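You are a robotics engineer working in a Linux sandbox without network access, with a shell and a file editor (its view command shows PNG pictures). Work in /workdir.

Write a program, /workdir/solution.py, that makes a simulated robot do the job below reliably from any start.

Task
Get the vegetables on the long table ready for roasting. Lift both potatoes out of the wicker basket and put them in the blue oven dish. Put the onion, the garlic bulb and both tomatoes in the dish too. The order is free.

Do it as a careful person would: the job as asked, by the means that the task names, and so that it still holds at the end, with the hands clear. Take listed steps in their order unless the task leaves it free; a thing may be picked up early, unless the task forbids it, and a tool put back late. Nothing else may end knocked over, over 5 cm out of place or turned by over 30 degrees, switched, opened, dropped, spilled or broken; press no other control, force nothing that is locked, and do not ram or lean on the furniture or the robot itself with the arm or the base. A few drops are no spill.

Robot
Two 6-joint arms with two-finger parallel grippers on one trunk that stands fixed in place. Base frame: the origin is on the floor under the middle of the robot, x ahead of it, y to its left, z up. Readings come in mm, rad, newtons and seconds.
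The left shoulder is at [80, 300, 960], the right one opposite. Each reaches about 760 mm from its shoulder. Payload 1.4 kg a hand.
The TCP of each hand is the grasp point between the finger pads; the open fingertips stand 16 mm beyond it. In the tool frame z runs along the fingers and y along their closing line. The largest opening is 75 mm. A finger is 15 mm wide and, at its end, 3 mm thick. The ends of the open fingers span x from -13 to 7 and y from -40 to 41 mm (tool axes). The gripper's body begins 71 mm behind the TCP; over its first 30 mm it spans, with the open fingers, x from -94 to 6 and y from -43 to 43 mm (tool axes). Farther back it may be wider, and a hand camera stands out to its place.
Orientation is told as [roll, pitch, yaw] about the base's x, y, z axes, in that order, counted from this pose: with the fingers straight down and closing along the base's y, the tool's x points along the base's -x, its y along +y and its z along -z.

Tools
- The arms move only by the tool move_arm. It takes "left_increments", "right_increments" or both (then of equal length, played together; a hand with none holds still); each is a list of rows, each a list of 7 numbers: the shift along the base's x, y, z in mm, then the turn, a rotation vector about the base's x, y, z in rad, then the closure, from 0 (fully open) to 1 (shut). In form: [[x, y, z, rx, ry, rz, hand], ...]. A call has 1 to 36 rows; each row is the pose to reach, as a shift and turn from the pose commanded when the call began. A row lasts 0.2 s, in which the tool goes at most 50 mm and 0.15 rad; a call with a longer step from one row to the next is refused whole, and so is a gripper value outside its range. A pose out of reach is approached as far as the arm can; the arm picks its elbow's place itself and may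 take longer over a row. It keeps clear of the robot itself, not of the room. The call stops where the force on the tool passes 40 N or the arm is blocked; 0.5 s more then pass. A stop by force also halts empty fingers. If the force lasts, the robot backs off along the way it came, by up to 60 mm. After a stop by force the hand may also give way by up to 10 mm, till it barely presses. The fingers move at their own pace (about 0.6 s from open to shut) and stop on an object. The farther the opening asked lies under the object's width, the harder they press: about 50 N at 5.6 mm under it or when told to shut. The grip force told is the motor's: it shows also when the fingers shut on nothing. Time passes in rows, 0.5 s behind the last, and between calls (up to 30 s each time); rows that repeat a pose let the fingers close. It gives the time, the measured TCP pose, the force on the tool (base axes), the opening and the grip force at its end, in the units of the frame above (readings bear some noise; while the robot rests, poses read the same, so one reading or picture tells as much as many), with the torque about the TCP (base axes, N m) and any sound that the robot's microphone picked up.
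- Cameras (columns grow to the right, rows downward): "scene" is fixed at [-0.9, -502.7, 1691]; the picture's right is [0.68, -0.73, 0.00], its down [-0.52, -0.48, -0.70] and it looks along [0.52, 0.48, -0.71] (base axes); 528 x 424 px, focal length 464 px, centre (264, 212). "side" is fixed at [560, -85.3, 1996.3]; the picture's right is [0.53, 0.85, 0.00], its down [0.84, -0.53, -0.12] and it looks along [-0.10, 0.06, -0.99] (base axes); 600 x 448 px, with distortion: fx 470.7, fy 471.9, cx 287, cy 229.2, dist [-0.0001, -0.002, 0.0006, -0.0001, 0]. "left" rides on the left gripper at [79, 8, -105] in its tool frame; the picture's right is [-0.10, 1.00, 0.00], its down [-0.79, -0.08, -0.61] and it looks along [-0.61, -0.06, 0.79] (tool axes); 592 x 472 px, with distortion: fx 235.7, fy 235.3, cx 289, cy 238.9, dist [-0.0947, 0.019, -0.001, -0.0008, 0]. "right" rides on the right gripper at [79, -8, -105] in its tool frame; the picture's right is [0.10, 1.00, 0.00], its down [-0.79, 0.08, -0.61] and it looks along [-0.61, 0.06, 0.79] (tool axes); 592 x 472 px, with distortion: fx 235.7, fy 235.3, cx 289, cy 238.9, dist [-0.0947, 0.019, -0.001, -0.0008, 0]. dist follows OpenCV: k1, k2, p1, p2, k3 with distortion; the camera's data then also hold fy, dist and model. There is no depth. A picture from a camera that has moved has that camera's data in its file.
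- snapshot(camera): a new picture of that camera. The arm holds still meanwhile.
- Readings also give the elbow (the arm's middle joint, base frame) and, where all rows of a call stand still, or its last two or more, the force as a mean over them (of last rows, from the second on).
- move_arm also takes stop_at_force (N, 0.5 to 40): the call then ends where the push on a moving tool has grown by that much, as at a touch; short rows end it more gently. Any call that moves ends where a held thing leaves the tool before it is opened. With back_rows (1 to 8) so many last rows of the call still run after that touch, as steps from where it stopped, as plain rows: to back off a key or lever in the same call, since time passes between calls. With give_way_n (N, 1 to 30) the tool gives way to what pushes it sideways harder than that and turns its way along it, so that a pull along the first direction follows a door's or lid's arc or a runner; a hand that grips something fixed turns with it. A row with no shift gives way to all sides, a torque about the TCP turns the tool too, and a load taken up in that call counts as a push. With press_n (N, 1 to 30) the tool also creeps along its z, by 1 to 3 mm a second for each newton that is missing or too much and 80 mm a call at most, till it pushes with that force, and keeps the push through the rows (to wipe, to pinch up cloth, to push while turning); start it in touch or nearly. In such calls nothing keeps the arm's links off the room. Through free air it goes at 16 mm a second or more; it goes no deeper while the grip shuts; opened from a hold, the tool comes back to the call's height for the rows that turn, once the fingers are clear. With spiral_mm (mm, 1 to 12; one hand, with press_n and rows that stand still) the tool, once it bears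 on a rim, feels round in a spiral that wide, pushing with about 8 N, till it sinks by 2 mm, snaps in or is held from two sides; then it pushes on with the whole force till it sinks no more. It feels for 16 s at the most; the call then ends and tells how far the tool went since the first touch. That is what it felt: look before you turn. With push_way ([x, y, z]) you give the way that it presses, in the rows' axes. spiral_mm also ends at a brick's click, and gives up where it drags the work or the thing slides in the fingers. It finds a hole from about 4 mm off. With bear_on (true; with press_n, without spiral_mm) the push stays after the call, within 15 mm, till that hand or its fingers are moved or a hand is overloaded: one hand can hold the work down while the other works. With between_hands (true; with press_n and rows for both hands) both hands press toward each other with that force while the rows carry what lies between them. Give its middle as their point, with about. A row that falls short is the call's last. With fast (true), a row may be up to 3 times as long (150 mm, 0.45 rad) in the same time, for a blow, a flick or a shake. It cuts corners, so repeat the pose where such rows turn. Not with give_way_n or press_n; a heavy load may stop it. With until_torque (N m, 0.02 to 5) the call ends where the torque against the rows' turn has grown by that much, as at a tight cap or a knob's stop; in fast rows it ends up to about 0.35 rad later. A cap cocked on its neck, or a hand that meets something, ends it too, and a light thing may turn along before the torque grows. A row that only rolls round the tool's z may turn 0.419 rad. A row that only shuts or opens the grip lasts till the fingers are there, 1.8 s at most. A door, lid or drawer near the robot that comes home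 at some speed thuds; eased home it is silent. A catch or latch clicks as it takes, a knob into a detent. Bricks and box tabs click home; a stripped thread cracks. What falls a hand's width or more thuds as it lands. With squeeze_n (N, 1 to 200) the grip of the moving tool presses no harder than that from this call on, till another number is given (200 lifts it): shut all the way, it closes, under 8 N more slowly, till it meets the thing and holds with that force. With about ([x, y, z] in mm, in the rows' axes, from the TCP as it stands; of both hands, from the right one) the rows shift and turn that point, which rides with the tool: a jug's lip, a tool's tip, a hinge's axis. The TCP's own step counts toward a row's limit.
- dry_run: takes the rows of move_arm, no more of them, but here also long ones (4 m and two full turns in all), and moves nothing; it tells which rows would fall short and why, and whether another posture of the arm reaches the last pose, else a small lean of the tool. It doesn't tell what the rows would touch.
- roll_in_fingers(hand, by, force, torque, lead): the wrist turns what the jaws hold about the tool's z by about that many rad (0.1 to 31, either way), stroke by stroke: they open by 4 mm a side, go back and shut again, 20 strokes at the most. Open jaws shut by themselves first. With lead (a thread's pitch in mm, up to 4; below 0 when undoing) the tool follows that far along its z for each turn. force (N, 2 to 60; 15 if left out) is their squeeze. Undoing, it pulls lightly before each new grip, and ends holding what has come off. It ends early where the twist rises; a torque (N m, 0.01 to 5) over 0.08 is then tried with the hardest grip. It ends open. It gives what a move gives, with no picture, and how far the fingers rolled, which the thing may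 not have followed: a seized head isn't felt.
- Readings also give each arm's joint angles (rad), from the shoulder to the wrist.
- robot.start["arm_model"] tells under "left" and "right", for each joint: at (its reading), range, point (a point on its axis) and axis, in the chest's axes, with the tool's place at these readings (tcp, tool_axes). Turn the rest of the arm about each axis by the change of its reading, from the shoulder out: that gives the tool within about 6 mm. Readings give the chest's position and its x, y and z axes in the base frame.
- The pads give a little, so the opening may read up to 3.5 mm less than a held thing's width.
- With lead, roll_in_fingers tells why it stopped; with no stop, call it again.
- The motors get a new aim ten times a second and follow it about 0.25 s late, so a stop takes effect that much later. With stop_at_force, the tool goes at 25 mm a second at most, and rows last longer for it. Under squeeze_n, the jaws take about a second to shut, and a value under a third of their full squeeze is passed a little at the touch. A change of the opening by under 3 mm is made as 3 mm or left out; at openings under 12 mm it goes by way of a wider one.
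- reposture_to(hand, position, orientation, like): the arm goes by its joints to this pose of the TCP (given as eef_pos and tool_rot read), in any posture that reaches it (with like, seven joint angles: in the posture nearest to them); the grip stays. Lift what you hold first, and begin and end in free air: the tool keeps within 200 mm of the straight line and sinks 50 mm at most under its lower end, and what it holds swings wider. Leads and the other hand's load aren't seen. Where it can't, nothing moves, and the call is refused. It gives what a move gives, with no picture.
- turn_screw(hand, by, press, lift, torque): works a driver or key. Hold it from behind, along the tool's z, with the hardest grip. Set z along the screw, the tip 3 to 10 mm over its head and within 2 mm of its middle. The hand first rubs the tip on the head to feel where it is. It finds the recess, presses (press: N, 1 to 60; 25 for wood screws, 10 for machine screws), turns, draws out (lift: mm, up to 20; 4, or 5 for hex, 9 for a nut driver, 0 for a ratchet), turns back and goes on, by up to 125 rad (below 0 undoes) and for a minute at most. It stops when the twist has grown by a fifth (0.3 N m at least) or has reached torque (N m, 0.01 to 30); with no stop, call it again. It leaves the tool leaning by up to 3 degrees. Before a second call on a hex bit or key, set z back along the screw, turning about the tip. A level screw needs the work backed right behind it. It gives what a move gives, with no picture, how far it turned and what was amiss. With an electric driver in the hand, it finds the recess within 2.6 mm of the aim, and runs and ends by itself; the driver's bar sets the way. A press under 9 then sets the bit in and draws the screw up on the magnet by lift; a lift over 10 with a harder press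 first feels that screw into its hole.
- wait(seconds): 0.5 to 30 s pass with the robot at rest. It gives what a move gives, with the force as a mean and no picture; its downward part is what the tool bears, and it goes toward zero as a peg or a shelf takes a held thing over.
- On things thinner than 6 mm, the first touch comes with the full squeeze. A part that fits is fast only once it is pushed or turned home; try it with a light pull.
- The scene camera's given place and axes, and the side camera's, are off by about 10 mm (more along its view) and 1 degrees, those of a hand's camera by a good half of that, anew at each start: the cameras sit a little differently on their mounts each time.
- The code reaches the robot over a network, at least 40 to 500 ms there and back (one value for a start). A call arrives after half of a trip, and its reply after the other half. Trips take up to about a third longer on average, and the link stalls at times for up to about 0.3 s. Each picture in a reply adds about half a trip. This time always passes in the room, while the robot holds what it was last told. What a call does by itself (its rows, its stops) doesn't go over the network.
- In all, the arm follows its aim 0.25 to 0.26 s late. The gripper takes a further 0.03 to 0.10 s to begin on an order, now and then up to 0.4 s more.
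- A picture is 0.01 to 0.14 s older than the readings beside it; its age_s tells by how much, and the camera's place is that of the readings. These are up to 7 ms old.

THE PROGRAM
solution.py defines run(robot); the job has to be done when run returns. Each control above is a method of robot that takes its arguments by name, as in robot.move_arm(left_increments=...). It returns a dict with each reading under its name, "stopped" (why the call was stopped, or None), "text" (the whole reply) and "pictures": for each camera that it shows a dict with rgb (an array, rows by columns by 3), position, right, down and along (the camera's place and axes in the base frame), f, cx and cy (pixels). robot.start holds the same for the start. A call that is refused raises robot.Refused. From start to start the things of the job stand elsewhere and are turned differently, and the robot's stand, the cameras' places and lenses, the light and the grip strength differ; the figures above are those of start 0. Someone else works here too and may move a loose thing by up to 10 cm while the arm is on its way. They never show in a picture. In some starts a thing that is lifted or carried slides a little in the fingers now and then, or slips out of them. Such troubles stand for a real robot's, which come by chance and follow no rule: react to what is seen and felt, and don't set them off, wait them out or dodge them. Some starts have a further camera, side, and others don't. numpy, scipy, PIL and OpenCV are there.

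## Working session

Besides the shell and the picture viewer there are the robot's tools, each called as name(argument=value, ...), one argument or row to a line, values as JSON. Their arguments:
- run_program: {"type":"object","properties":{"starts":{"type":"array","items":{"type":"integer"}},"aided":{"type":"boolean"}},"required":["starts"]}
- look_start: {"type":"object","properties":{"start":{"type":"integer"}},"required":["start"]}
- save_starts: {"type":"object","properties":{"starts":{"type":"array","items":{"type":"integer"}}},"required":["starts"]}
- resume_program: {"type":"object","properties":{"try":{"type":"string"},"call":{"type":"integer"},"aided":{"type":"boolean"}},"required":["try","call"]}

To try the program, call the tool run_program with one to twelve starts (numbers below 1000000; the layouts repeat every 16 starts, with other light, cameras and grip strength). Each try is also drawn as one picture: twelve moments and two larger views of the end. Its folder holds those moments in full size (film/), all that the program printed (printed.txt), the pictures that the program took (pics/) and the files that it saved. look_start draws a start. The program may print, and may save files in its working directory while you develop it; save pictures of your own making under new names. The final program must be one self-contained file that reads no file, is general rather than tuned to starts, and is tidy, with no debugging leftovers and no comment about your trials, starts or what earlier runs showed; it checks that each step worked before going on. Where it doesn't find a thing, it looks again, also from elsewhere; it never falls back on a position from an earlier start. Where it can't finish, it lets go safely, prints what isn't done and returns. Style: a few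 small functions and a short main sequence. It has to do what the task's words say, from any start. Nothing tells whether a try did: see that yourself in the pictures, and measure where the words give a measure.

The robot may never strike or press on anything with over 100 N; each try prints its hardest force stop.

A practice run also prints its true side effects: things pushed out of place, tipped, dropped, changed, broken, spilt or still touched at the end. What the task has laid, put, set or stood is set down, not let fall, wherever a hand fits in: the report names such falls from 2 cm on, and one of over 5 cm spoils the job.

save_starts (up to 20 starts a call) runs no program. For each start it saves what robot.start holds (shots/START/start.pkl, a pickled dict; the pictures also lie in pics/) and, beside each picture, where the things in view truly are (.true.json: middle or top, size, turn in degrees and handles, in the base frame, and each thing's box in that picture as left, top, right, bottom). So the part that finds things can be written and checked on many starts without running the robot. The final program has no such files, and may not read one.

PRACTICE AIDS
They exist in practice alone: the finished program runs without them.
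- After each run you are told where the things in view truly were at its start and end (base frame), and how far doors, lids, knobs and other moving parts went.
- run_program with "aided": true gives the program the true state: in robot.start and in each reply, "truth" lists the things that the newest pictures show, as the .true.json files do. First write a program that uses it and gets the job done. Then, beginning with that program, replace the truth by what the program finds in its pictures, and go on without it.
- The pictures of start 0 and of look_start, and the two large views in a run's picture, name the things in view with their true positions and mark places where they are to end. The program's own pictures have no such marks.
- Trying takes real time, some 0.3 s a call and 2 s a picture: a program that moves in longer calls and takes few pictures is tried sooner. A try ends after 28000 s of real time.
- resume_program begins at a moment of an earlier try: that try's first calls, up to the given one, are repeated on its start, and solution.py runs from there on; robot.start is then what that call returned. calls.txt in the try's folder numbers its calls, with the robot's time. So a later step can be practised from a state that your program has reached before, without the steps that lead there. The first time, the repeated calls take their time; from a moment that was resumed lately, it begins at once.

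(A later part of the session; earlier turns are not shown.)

View /workdir/runs/018_start119/film.png

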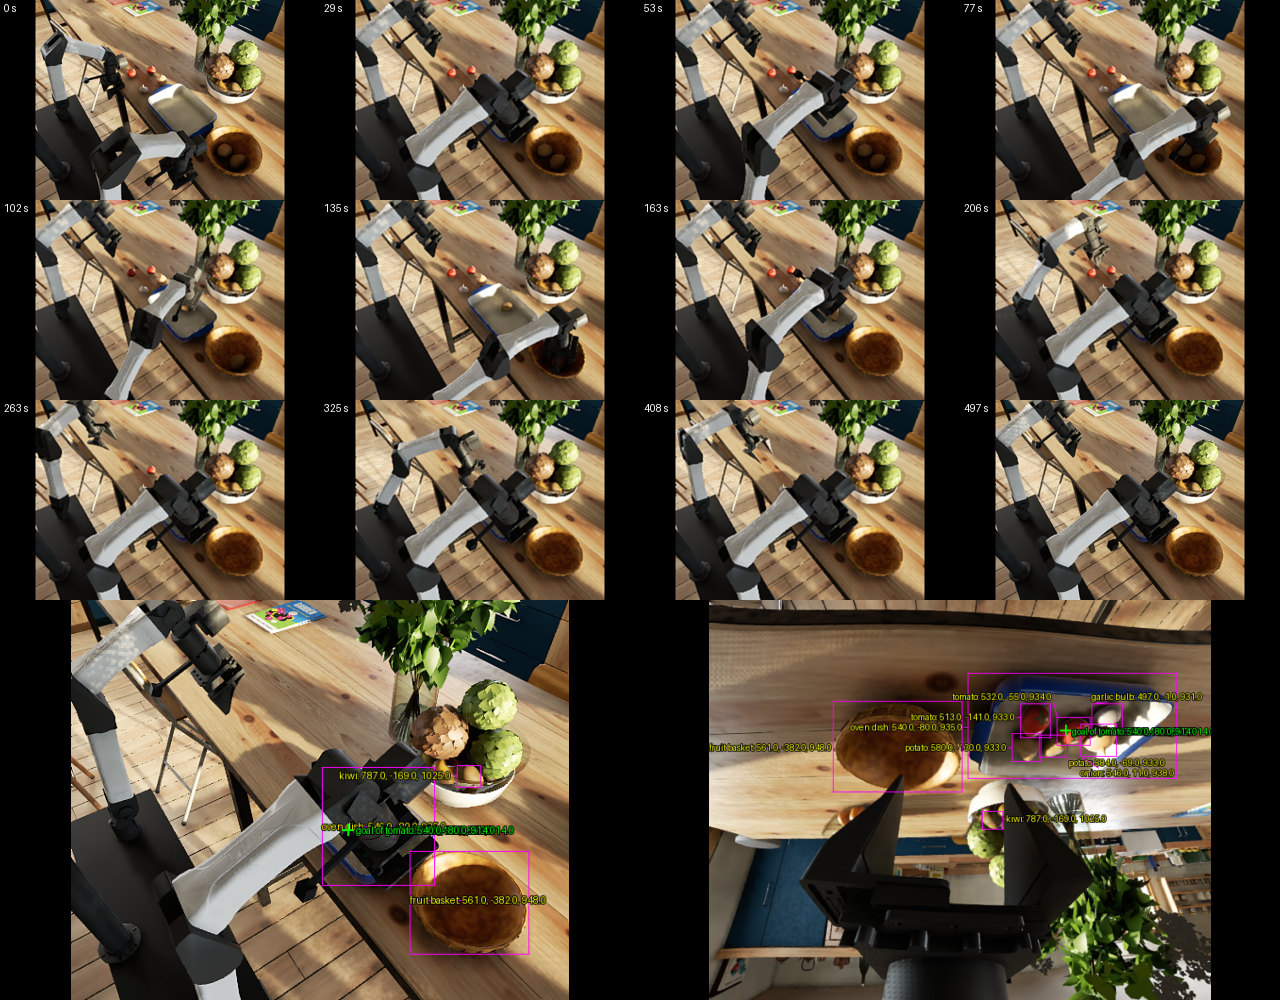

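run_program(
  starts=[124,125,126,127,4812,27341,90214,333335,501128,640009,777770,912347],
)

```text
start 124: the program ran to its end; ended at 522 s after 222 calls; force stops 0; side effects: none; picture: runs/019_start124/film.png
truly, at the start (base frame, mm): potato middle [558.0, -299.0, 933.0], turned 176.0 degrees; oven dish middle [540.0, -30.0, 935.0], turned -90.0 degrees; potato middle [561.0, -362.0, 934.0], turned 177.0 degrees; onion middle [600.0, 220.0, 932.0], turned 180.0 degrees; garlic bulb middle [480.0, 220.0, 925.0], turned 180.0 degrees; tomato middle [600.0, 330.0, 928.0], turned -180.0 degrees; tomato middle [494.0, 401.0, 928.0], turned 138.0 degrees; fruit basket middle [560.0, -330.0, 948.0], turned 180.0 degrees
truly, at the end (base frame, mm): potato middle [601.0, -19.0, 933.0], turned -153.0 degrees; oven dish middle [540.0, -30.0, 935.0], turned -90.0 degrees; potato middle [571.0, -121.0, 933.0], turned -145.0 degrees; onion middle [520.0, 47.0, 938.0], turned 149.0 degrees; garlic bulb middle [572.0, 44.0, 931.0], turned -176.0 degrees; tomato middle [505.0, -24.0, 934.0], turned 142.0 degrees; tomato middle [511.0, -104.0, 934.0], turned 80.0 degrees; fruit basket middle [562.0, -331.0, 948.0], turned 176.0 degrees
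All six vegetables are in the dish.

start 125: the program ran to its end; ended at 441 s after 223 calls; force stops 0; side effects: none; picture: runs/019_start125/film.png
truly, at the start (base frame, mm): potato middle [558.0, -299.0, 933.0], turned 176.0 degrees; oven dish middle [540.0, -30.0, 935.0], turned -90.0 degrees; potato middle [561.0, -362.0, 934.0], turned 177.0 degrees; onion middle [600.0, 220.0, 932.0], turned 180.0 degrees; garlic bulb middle [480.0, 220.0, 925.0], turned 180.0 degrees; tomato middle [533.0, 358.0, 928.0], turned 103.0 degrees; tomato middle [416.0, 446.0, 928.0], turned 104.0 degrees; fruit basket middle [560.0, -330.0, 948.0], turned 180.0 degrees
truly, at the end (base frame, mm): potato middle [585.0, -37.0, 933.0], turned 173.0 degrees; oven dish middle [540.0, -30.0, 935.0], turned -90.0 degrees; potato middle [577.0, -100.0, 933.0], turned -152.0 degrees; onion middle [564.0, 45.0, 938.0], turned 156.0 degrees; garlic bulb middle [493.0, 43.0, 931.0], turned 149.0 degrees; tomato middle [501.0, -50.0, 934.0], turned 59.0 degrees; tomato middle [499.0, -107.0, 936.0], turned 56.0 degrees; fruit basket middle [560.0, -331.0, 948.0], turned 178.0 degrees
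All six vegetables are in the dish.

start 126: the program ran to its end; ended at 430 s after 220 calls; force stops 0; side effects: none; picture: runs/019_start126/film.png
truly, at the start (base frame, mm): potato middle [558.0, -349.0, 933.0], turned 176.0 degrees; oven dish middle [540.0, -80.0, 935.0], turned -90.0 degrees; potato middle [561.0, -412.0, 934.0], turned 177.0 degrees; onion middle [600.0, 170.0, 932.0], turned 180.0 degrees; garlic bulb middle [480.0, 170.0, 925.0], turned 180.0 degrees; tomato middle [504.0, 369.0, 928.0], turned -136.0 degrees; tomato middle [487.0, 242.0, 928.0], turned 70.0 degrees; fruit basket middle [560.0, -380.0, 948.0], turned 180.0 degrees
truly, at the end (base frame, mm): potato middle [572.0, -63.0, 933.0], turned -176.0 degrees; oven dish middle [540.0, -80.0, 935.0], turned -90.0 degrees; potato middle [563.0, -149.0, 933.0], turned -155.0 degrees; onion middle [561.0, 4.0, 938.0], turned 136.0 degrees; garlic bulb middle [487.0, -5.0, 931.0], turned -164.0 degrees; tomato middle [512.0, -151.0, 935.0], turned -152.0 degrees; tomato middle [511.0, -68.0, 936.0], turned 52.0 degrees; fruit basket middle [558.0, -381.0, 948.0], turned 176.0 degrees; kiwi middle [787.0, -169.0, 1025.0], turned -43.0 degrees
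All six vegetables are in the dish.

start 127: the program ran to its end; ended at 421 s after 212 calls; force stops 0; side effects: none; picture: runs/019_start127/film.png
truly, at the start (base frame, mm): potato middle [558.0, -299.0, 933.0], turned 176.0 degrees; oven dish middle [540.0, -30.0, 935.0], turned -90.0 degrees; potato middle [561.0, -362.0, 934.0], turned 177.0 degrees; onion middle [600.0, 220.0, 932.0], turned 180.0 degrees; garlic bulb middle [480.0, 220.0, 925.0], turned 180.0 degrees; tomato middle [540.0, 313.0, 928.0], turned -1.0 degrees; tomato middle [487.0, 447.0, 928.0], turned -145.0 degrees; fruit basket middle [560.0, -330.0, 948.0], turned 180.0 degrees
truly, at the end (base frame, mm): potato middle [601.0, -19.0, 933.0], turned -155.0 degrees; oven dish middle [540.0, -30.0, 935.0], turned -90.0 degrees; potato middle [577.0, -125.0, 933.0], turned -143.0 degrees; onion middle [506.0, -34.0, 938.0], turned 172.0 degrees; garlic bulb middle [486.0, 43.0, 931.0], turned 150.0 degrees; tomato middle [522.0, -90.0, 935.0], turned -8.0 degrees; tomato middle [473.0, -98.0, 934.0], turned -149.0 degrees; fruit basket middle [559.0, -330.0, 948.0], turned 179.0 degrees
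All six vegetables are in the dish.

start 4812: the program ran to its end; ended at 434 s after 220 calls; force stops 0; side effects: none; picture: runs/019_start4812/film.png
truly, at the start (base frame, mm): potato middle [558.0, -299.0, 933.0], turned 176.0 degrees; oven dish middle [540.0, -30.0, 935.0], turned -90.0 degrees; potato middle [561.0, -362.0, 934.0], turned 177.0 degrees; onion middle [600.0, 220.0, 932.0], turned 180.0 degrees; garlic bulb middle [480.0, 220.0, 925.0], turned 180.0 degrees; tomato middle [600.0, 330.0, 928.0], turned -180.0 degrees; tomato middle [494.0, 401.0, 928.0], turned 138.0 degrees; fruit basket middle [560.0, -330.0, 948.0], turned 180.0 degrees
truly, at the end (base frame, mm): potato middle [599.0, -38.0, 933.0], turned -148.0 degrees; oven dish middle [540.0, -30.0, 935.0], turned -90.0 degrees; potato middle [576.0, -125.0, 931.0], turned -152.0 degrees; onion middle [568.0, 49.0, 938.0], turned 166.0 degrees; garlic bulb middle [485.0, 47.0, 931.0], turned 147.0 degrees; tomato middle [497.0, -26.0, 934.0], turned 141.0 degrees; tomato middle [512.0, -100.0, 934.0], turned 82.0 degrees; fruit basket middle [563.0, -339.0, 948.0], turned 179.0 degrees
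All six vegetables are in the dish.

start 27341: the program ran to its end; ended at 423 s after 223 calls; force stops 0; side effects: none; picture: runs/019_start27341/film.png
truly, at the start (base frame, mm): potato middle [558.0, -299.0, 933.0], turned 176.0 degrees; oven dish middle [540.0, -30.0, 935.0], turned -90.0 degrees; potato middle [561.0, -362.0, 934.0], turned 177.0 degrees; onion middle [600.0, 220.0, 932.0], turned 180.0 degrees; garlic bulb middle [480.0, 220.0, 925.0], turned 180.0 degrees; tomato middle [533.0, 358.0, 928.0], turned 103.0 degrees; tomato middle [416.0, 446.0, 928.0], turned 104.0 degrees; fruit basket middle [560.0, -330.0, 948.0], turned 180.0 degrees
truly, at the end (base frame, mm): potato middle [583.0, -38.0, 933.0], turned 171.0 degrees; oven dish middle [540.0, -30.0, 935.0], turned -90.0 degrees; potato middle [561.0, -111.0, 933.0], turned -162.0 degrees; onion middle [479.0, -56.0, 939.0], turned 158.0 degrees; garlic bulb middle [497.0, 45.0, 931.0], turned -172.0 degrees; tomato middle [556.0, 39.0, 934.0], turned 58.0 degrees; tomato middle [483.0, -109.0, 936.0], turned 68.0 degrees; fruit basket middle [560.0, -331.0, 948.0], turned 178.0 degrees
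All six vegetables are in the dish.

start 90214: the program ran to its end; ended at 437 s after 228 calls; force stops 0; side effects: none; picture: runs/019_start90214/film.png
truly, at the start (base frame, mm): potato middle [608.0, -349.0, 933.0], turned 176.0 degrees; oven dish middle [590.0, -80.0, 935.0], turned -90.0 degrees; potato middle [611.0, -412.0, 934.0], turned 177.0 degrees; onion middle [650.0, 170.0, 932.0], turned 180.0 degrees; garlic bulb middle [530.0, 170.0, 925.0], turned 180.0 degrees; tomato middle [606.0, 347.0, 928.0], turned 88.0 degrees; tomato middle [497.0, 398.0, 928.0], turned -95.0 degrees; fruit basket middle [610.0, -380.0, 948.0], turned 180.0 degrees
truly, at the end (base frame, mm): potato middle [634.0, -82.0, 933.0], turned -152.0 degrees; oven dish middle [590.0, -80.0, 935.0], turned -90.0 degrees; potato middle [597.0, -174.0, 933.0], turned -150.0 degrees; onion middle [613.0, -12.0, 938.0], turned 146.0 degrees; garlic bulb middle [548.0, -24.0, 931.0], turned -124.0 degrees; tomato middle [568.0, -80.0, 934.0], turned 60.0 degrees; tomato middle [524.0, -152.0, 933.0], turned -133.0 degrees; fruit basket middle [606.0, -378.0, 948.0], turned 176.0 degrees
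All six vegetables are in the dish.

start 333335: the program ran to its end; ended at 476 s after 260 calls; force stops 0; side effects: none; picture: runs/019_start333335/film.png
truly, at the start (base frame, mm): potato middle [558.0, -349.0, 933.0], turned 176.0 degrees; oven dish middle [540.0, -80.0, 935.0], turned -90.0 degrees; potato middle [561.0, -412.0, 934.0], turned 177.0 degrees; onion middle [600.0, 170.0, 932.0], turned 180.0 degrees; garlic bulb middle [480.0, 170.0, 925.0], turned 180.0 degrees; tomato middle [600.0, 280.0, 928.0], turned -180.0 degrees; tomato middle [493.0, 331.0, 928.0], turned -63.0 degrees; fruit basket middle [560.0, -380.0, 948.0], turned 180.0 degrees
truly, at the end (base frame, mm): potato middle [584.0, -149.0, 933.0], turned -177.0 degrees; oven dish middle [540.0, -80.0, 935.0], turned -90.0 degrees; potato middle [577.0, -71.0, 933.0], turned -162.0 degrees; onion middle [517.0, -74.0, 940.0], turned 166.0 degrees; garlic bulb middle [521.0, -6.0, 931.0], turned 148.0 degrees; tomato middle [588.0, 2.0, 934.0], turned 108.0 degrees; tomato middle [512.0, -152.0, 933.0], turned -100.0 degrees; fruit basket middle [560.0, -381.0, 948.0], turned -179.0 degrees; kiwi middle [787.0, -169.0, 1025.0], turned -43.0 degrees
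All six vegetables are in the dish.

start 501128: the program ran to its end; ended at 504 s after 211 calls; force stops 0; side effects: none; picture: runs/019_start501128/film.png
truly, at the start (base frame, mm): potato middle [508.0, -299.0, 933.0], turned 176.0 degrees; oven dish middle [490.0, -30.0, 935.0], turned -90.0 degrees; potato middle [511.0, -362.0, 934.0], turned 177.0 degrees; onion middle [550.0, 220.0, 932.0], turned 180.0 degrees; garlic bulb middle [430.0, 220.0, 925.0], turned 180.0 degrees; tomato middle [550.0, 330.0, 928.0], turned -180.0 degrees; tomato middle [417.0, 340.0, 928.0], turned -130.0 degrees; fruit basket middle [510.0, -330.0, 948.0], turned 180.0 degrees
truly, at the end (base frame, mm): potato middle [544.0, -93.0, 933.0], turned -175.0 degrees; oven dish middle [490.0, -30.0, 935.0], turned -90.0 degrees; potato middle [521.0, -41.0, 933.0], turned -144.0 degrees; onion middle [466.0, -29.0, 938.0], turned 154.0 degrees; garlic bulb middle [445.0, 45.0, 931.0], turned -176.0 degrees; tomato middle [530.0, 38.0, 934.0], turned 148.0 degrees; tomato middle [459.0, -94.0, 934.0], turned -162.0 degrees; fruit basket middle [509.0, -330.0, 948.0], turned 180.0 degrees; kiwi middle [737.0, -119.0, 1025.0], turned -43.0 degrees; apple middle [722.0, -67.0, 1007.0], turned -73.0 degrees
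All six vegetables are in the dish.

start 640009: the program ran to its end; ended at 479 s after 212 calls; force stops 0; side effects: none; picture: runs/019_start640009/film.png
truly, at the start (base frame, mm): potato middle [558.0, -249.0, 933.0], turned 176.0 degrees; oven dish middle [540.0, 20.0, 935.0], turned -90.0 degrees; potato middle [561.0, -312.0, 934.0], turned 177.0 degrees; onion middle [520.0, 365.0, 932.0], turned -12.0 degrees; garlic bulb middle [480.0, 270.0, 925.0], turned 180.0 degrees; tomato middle [600.0, 380.0, 928.0], turned -180.0 degrees; tomato middle [472.0, 476.0, 928.0], turned 18.0 degrees; fruit basket middle [560.0, -280.0, 948.0], turned 180.0 degrees
truly, at the end (base frame, mm): potato middle [606.0, 36.0, 933.0], turned -133.0 degrees; oven dish middle [540.0, 20.0, 935.0], turned -90.0 degrees; potato middle [565.0, -66.0, 933.0], turned -142.0 degrees; onion middle [595.0, 94.0, 938.0], turned -55.0 degrees; garlic bulb middle [525.0, 81.0, 931.0], turned 146.0 degrees; tomato middle [503.0, 10.0, 934.0], turned 138.0 degrees; tomato middle [503.0, -54.0, 936.0], turned -33.0 degrees; fruit basket middle [561.0, -285.0, 948.0], turned 179.0 degrees
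All six vegetables are in the dish.

start 777770: the program ran to its end; ended at 481 s after 217 calls; force stops 0; side effects: none; picture: runs/019_start777770/film.png
truly, at the start (base frame, mm): potato middle [558.0, -249.0, 933.0], turned 176.0 degrees; oven dish middle [540.0, 20.0, 935.0], turned -90.0 degrees; potato middle [561.0, -312.0, 934.0], turned 177.0 degrees; onion middle [600.0, 270.0, 932.0], turned 180.0 degrees; garlic bulb middle [480.0, 270.0, 925.0], turned 180.0 degrees; tomato middle [511.0, 480.0, 928.0], turned 95.0 degrees; tomato middle [500.0, 394.0, 928.0], turned -109.0 degrees; fruit basket middle [560.0, -280.0, 948.0], turned 180.0 degrees
truly, at the end (base frame, mm): potato middle [577.0, -57.0, 933.0], turned -156.0 degrees; oven dish middle [540.0, 20.0, 935.0], turned -90.0 degrees; potato middle [592.0, 24.0, 933.0], turned -144.0 degrees; onion middle [487.0, 78.0, 939.0], turned 151.0 degrees; garlic bulb middle [500.0, 19.0, 931.0], turned 153.0 degrees; tomato middle [572.0, 82.0, 934.0], turned 50.0 degrees; tomato middle [514.0, -42.0, 933.0], turned -139.0 degrees; fruit basket middle [559.0, -278.0, 948.0], turned -179.0 degrees
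All six vegetables are in the dish.

start 912347: the program ran to its end; ended at 450 s after 230 calls; force stops 0; side effects: none; picture: runs/019_start912347/film.png
truly, at the start (base frame, mm): potato middle [608.0, -349.0, 933.0], turned 176.0 degrees; oven dish middle [590.0, -80.0, 935.0], turned -90.0 degrees; potato middle [611.0, -412.0, 934.0], turned 177.0 degrees; onion middle [650.0, 170.0, 932.0], turned 180.0 degrees; garlic bulb middle [530.0, 170.0, 925.0], turned 180.0 degrees; tomato middle [547.0, 298.0, 928.0], turned -102.0 degrees; tomato middle [473.0, 387.0, 928.0], turned 96.0 degrees; fruit basket middle [610.0, -380.0, 948.0], turned 180.0 degrees
truly, at the end (base frame, mm): potato middle [653.0, -61.0, 933.0], turned -145.0 degrees; oven dish middle [590.0, -80.0, 935.0], turned -90.0 degrees; potato middle [604.0, -172.0, 933.0], turned -160.0 degrees; onion middle [596.0, 2.0, 938.0], turned 141.0 degrees; garlic bulb middle [552.0, -35.0, 931.0], turned -170.0 degrees; tomato middle [588.0, -87.0, 934.0], turned -134.0 degrees; tomato middle [549.0, -148.0, 934.0], turned 69.0 degrees; fruit basket middle [606.0, -381.0, 948.0], turned 178.0 degrees
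All six vegetables are in the dish.
```

View /workdir/runs/019_start912347/film.png

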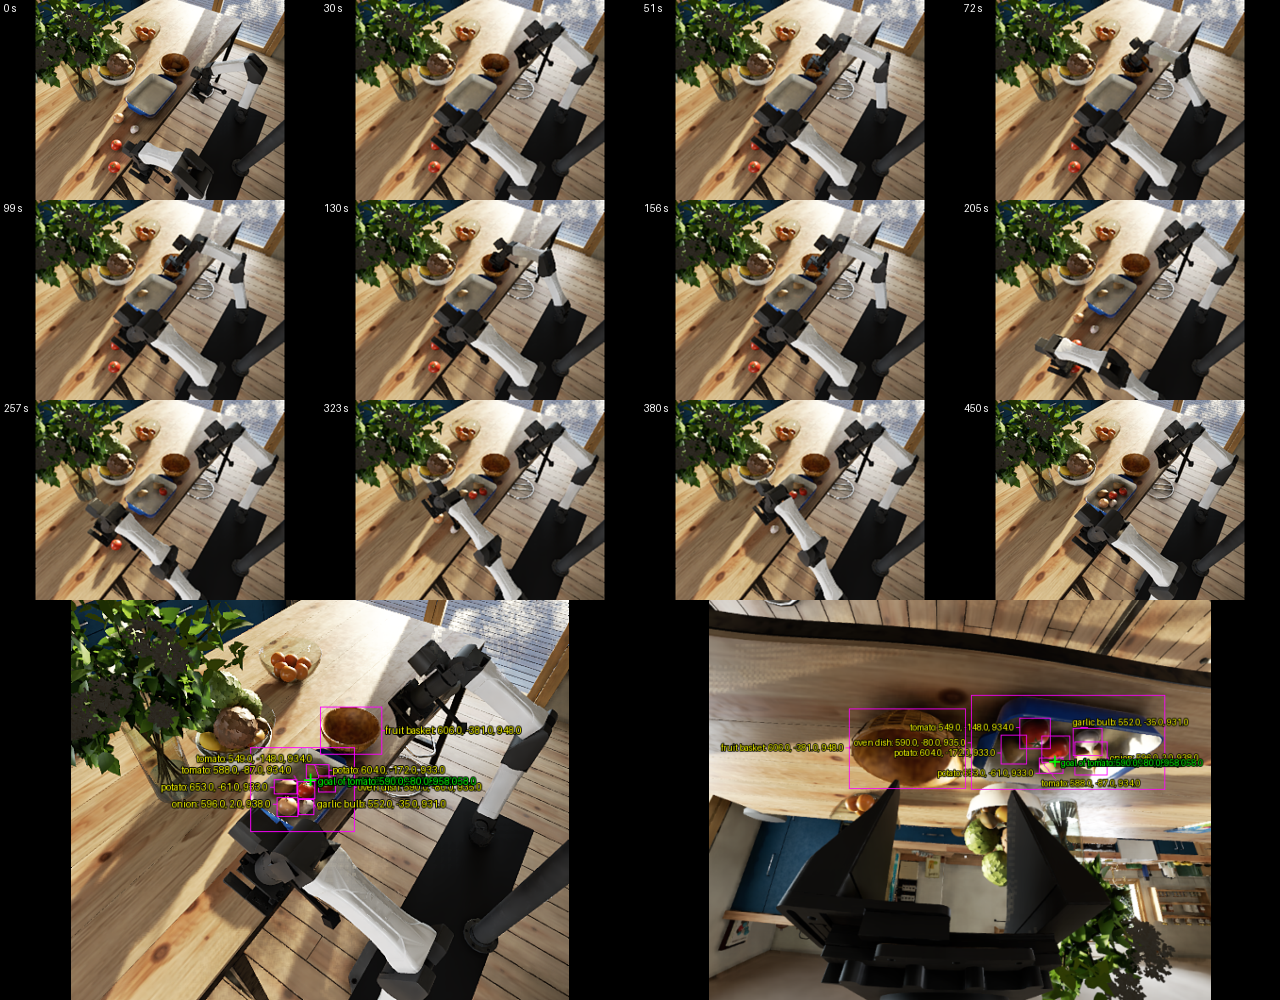

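```bash
cd /workdir && cmp solution.py runs/019_start912347/solution.py && cmp solution.py runs/018_start112/solution.py && echo identical; cat runs/018_*/printed.txt runs/019_*/printed.txt | sort | uniq -c; grep -n '^import\|^from' solution.py
```

```text
identical
     24 All six vegetables are in the dish.
7:from collections import Counter, namedtuple
8:from dataclasses import dataclass
10:import cv2
11:import numpy as np
12:from numpy.linalg import norm
13:from scipy.spatial.transform import Rotation
```

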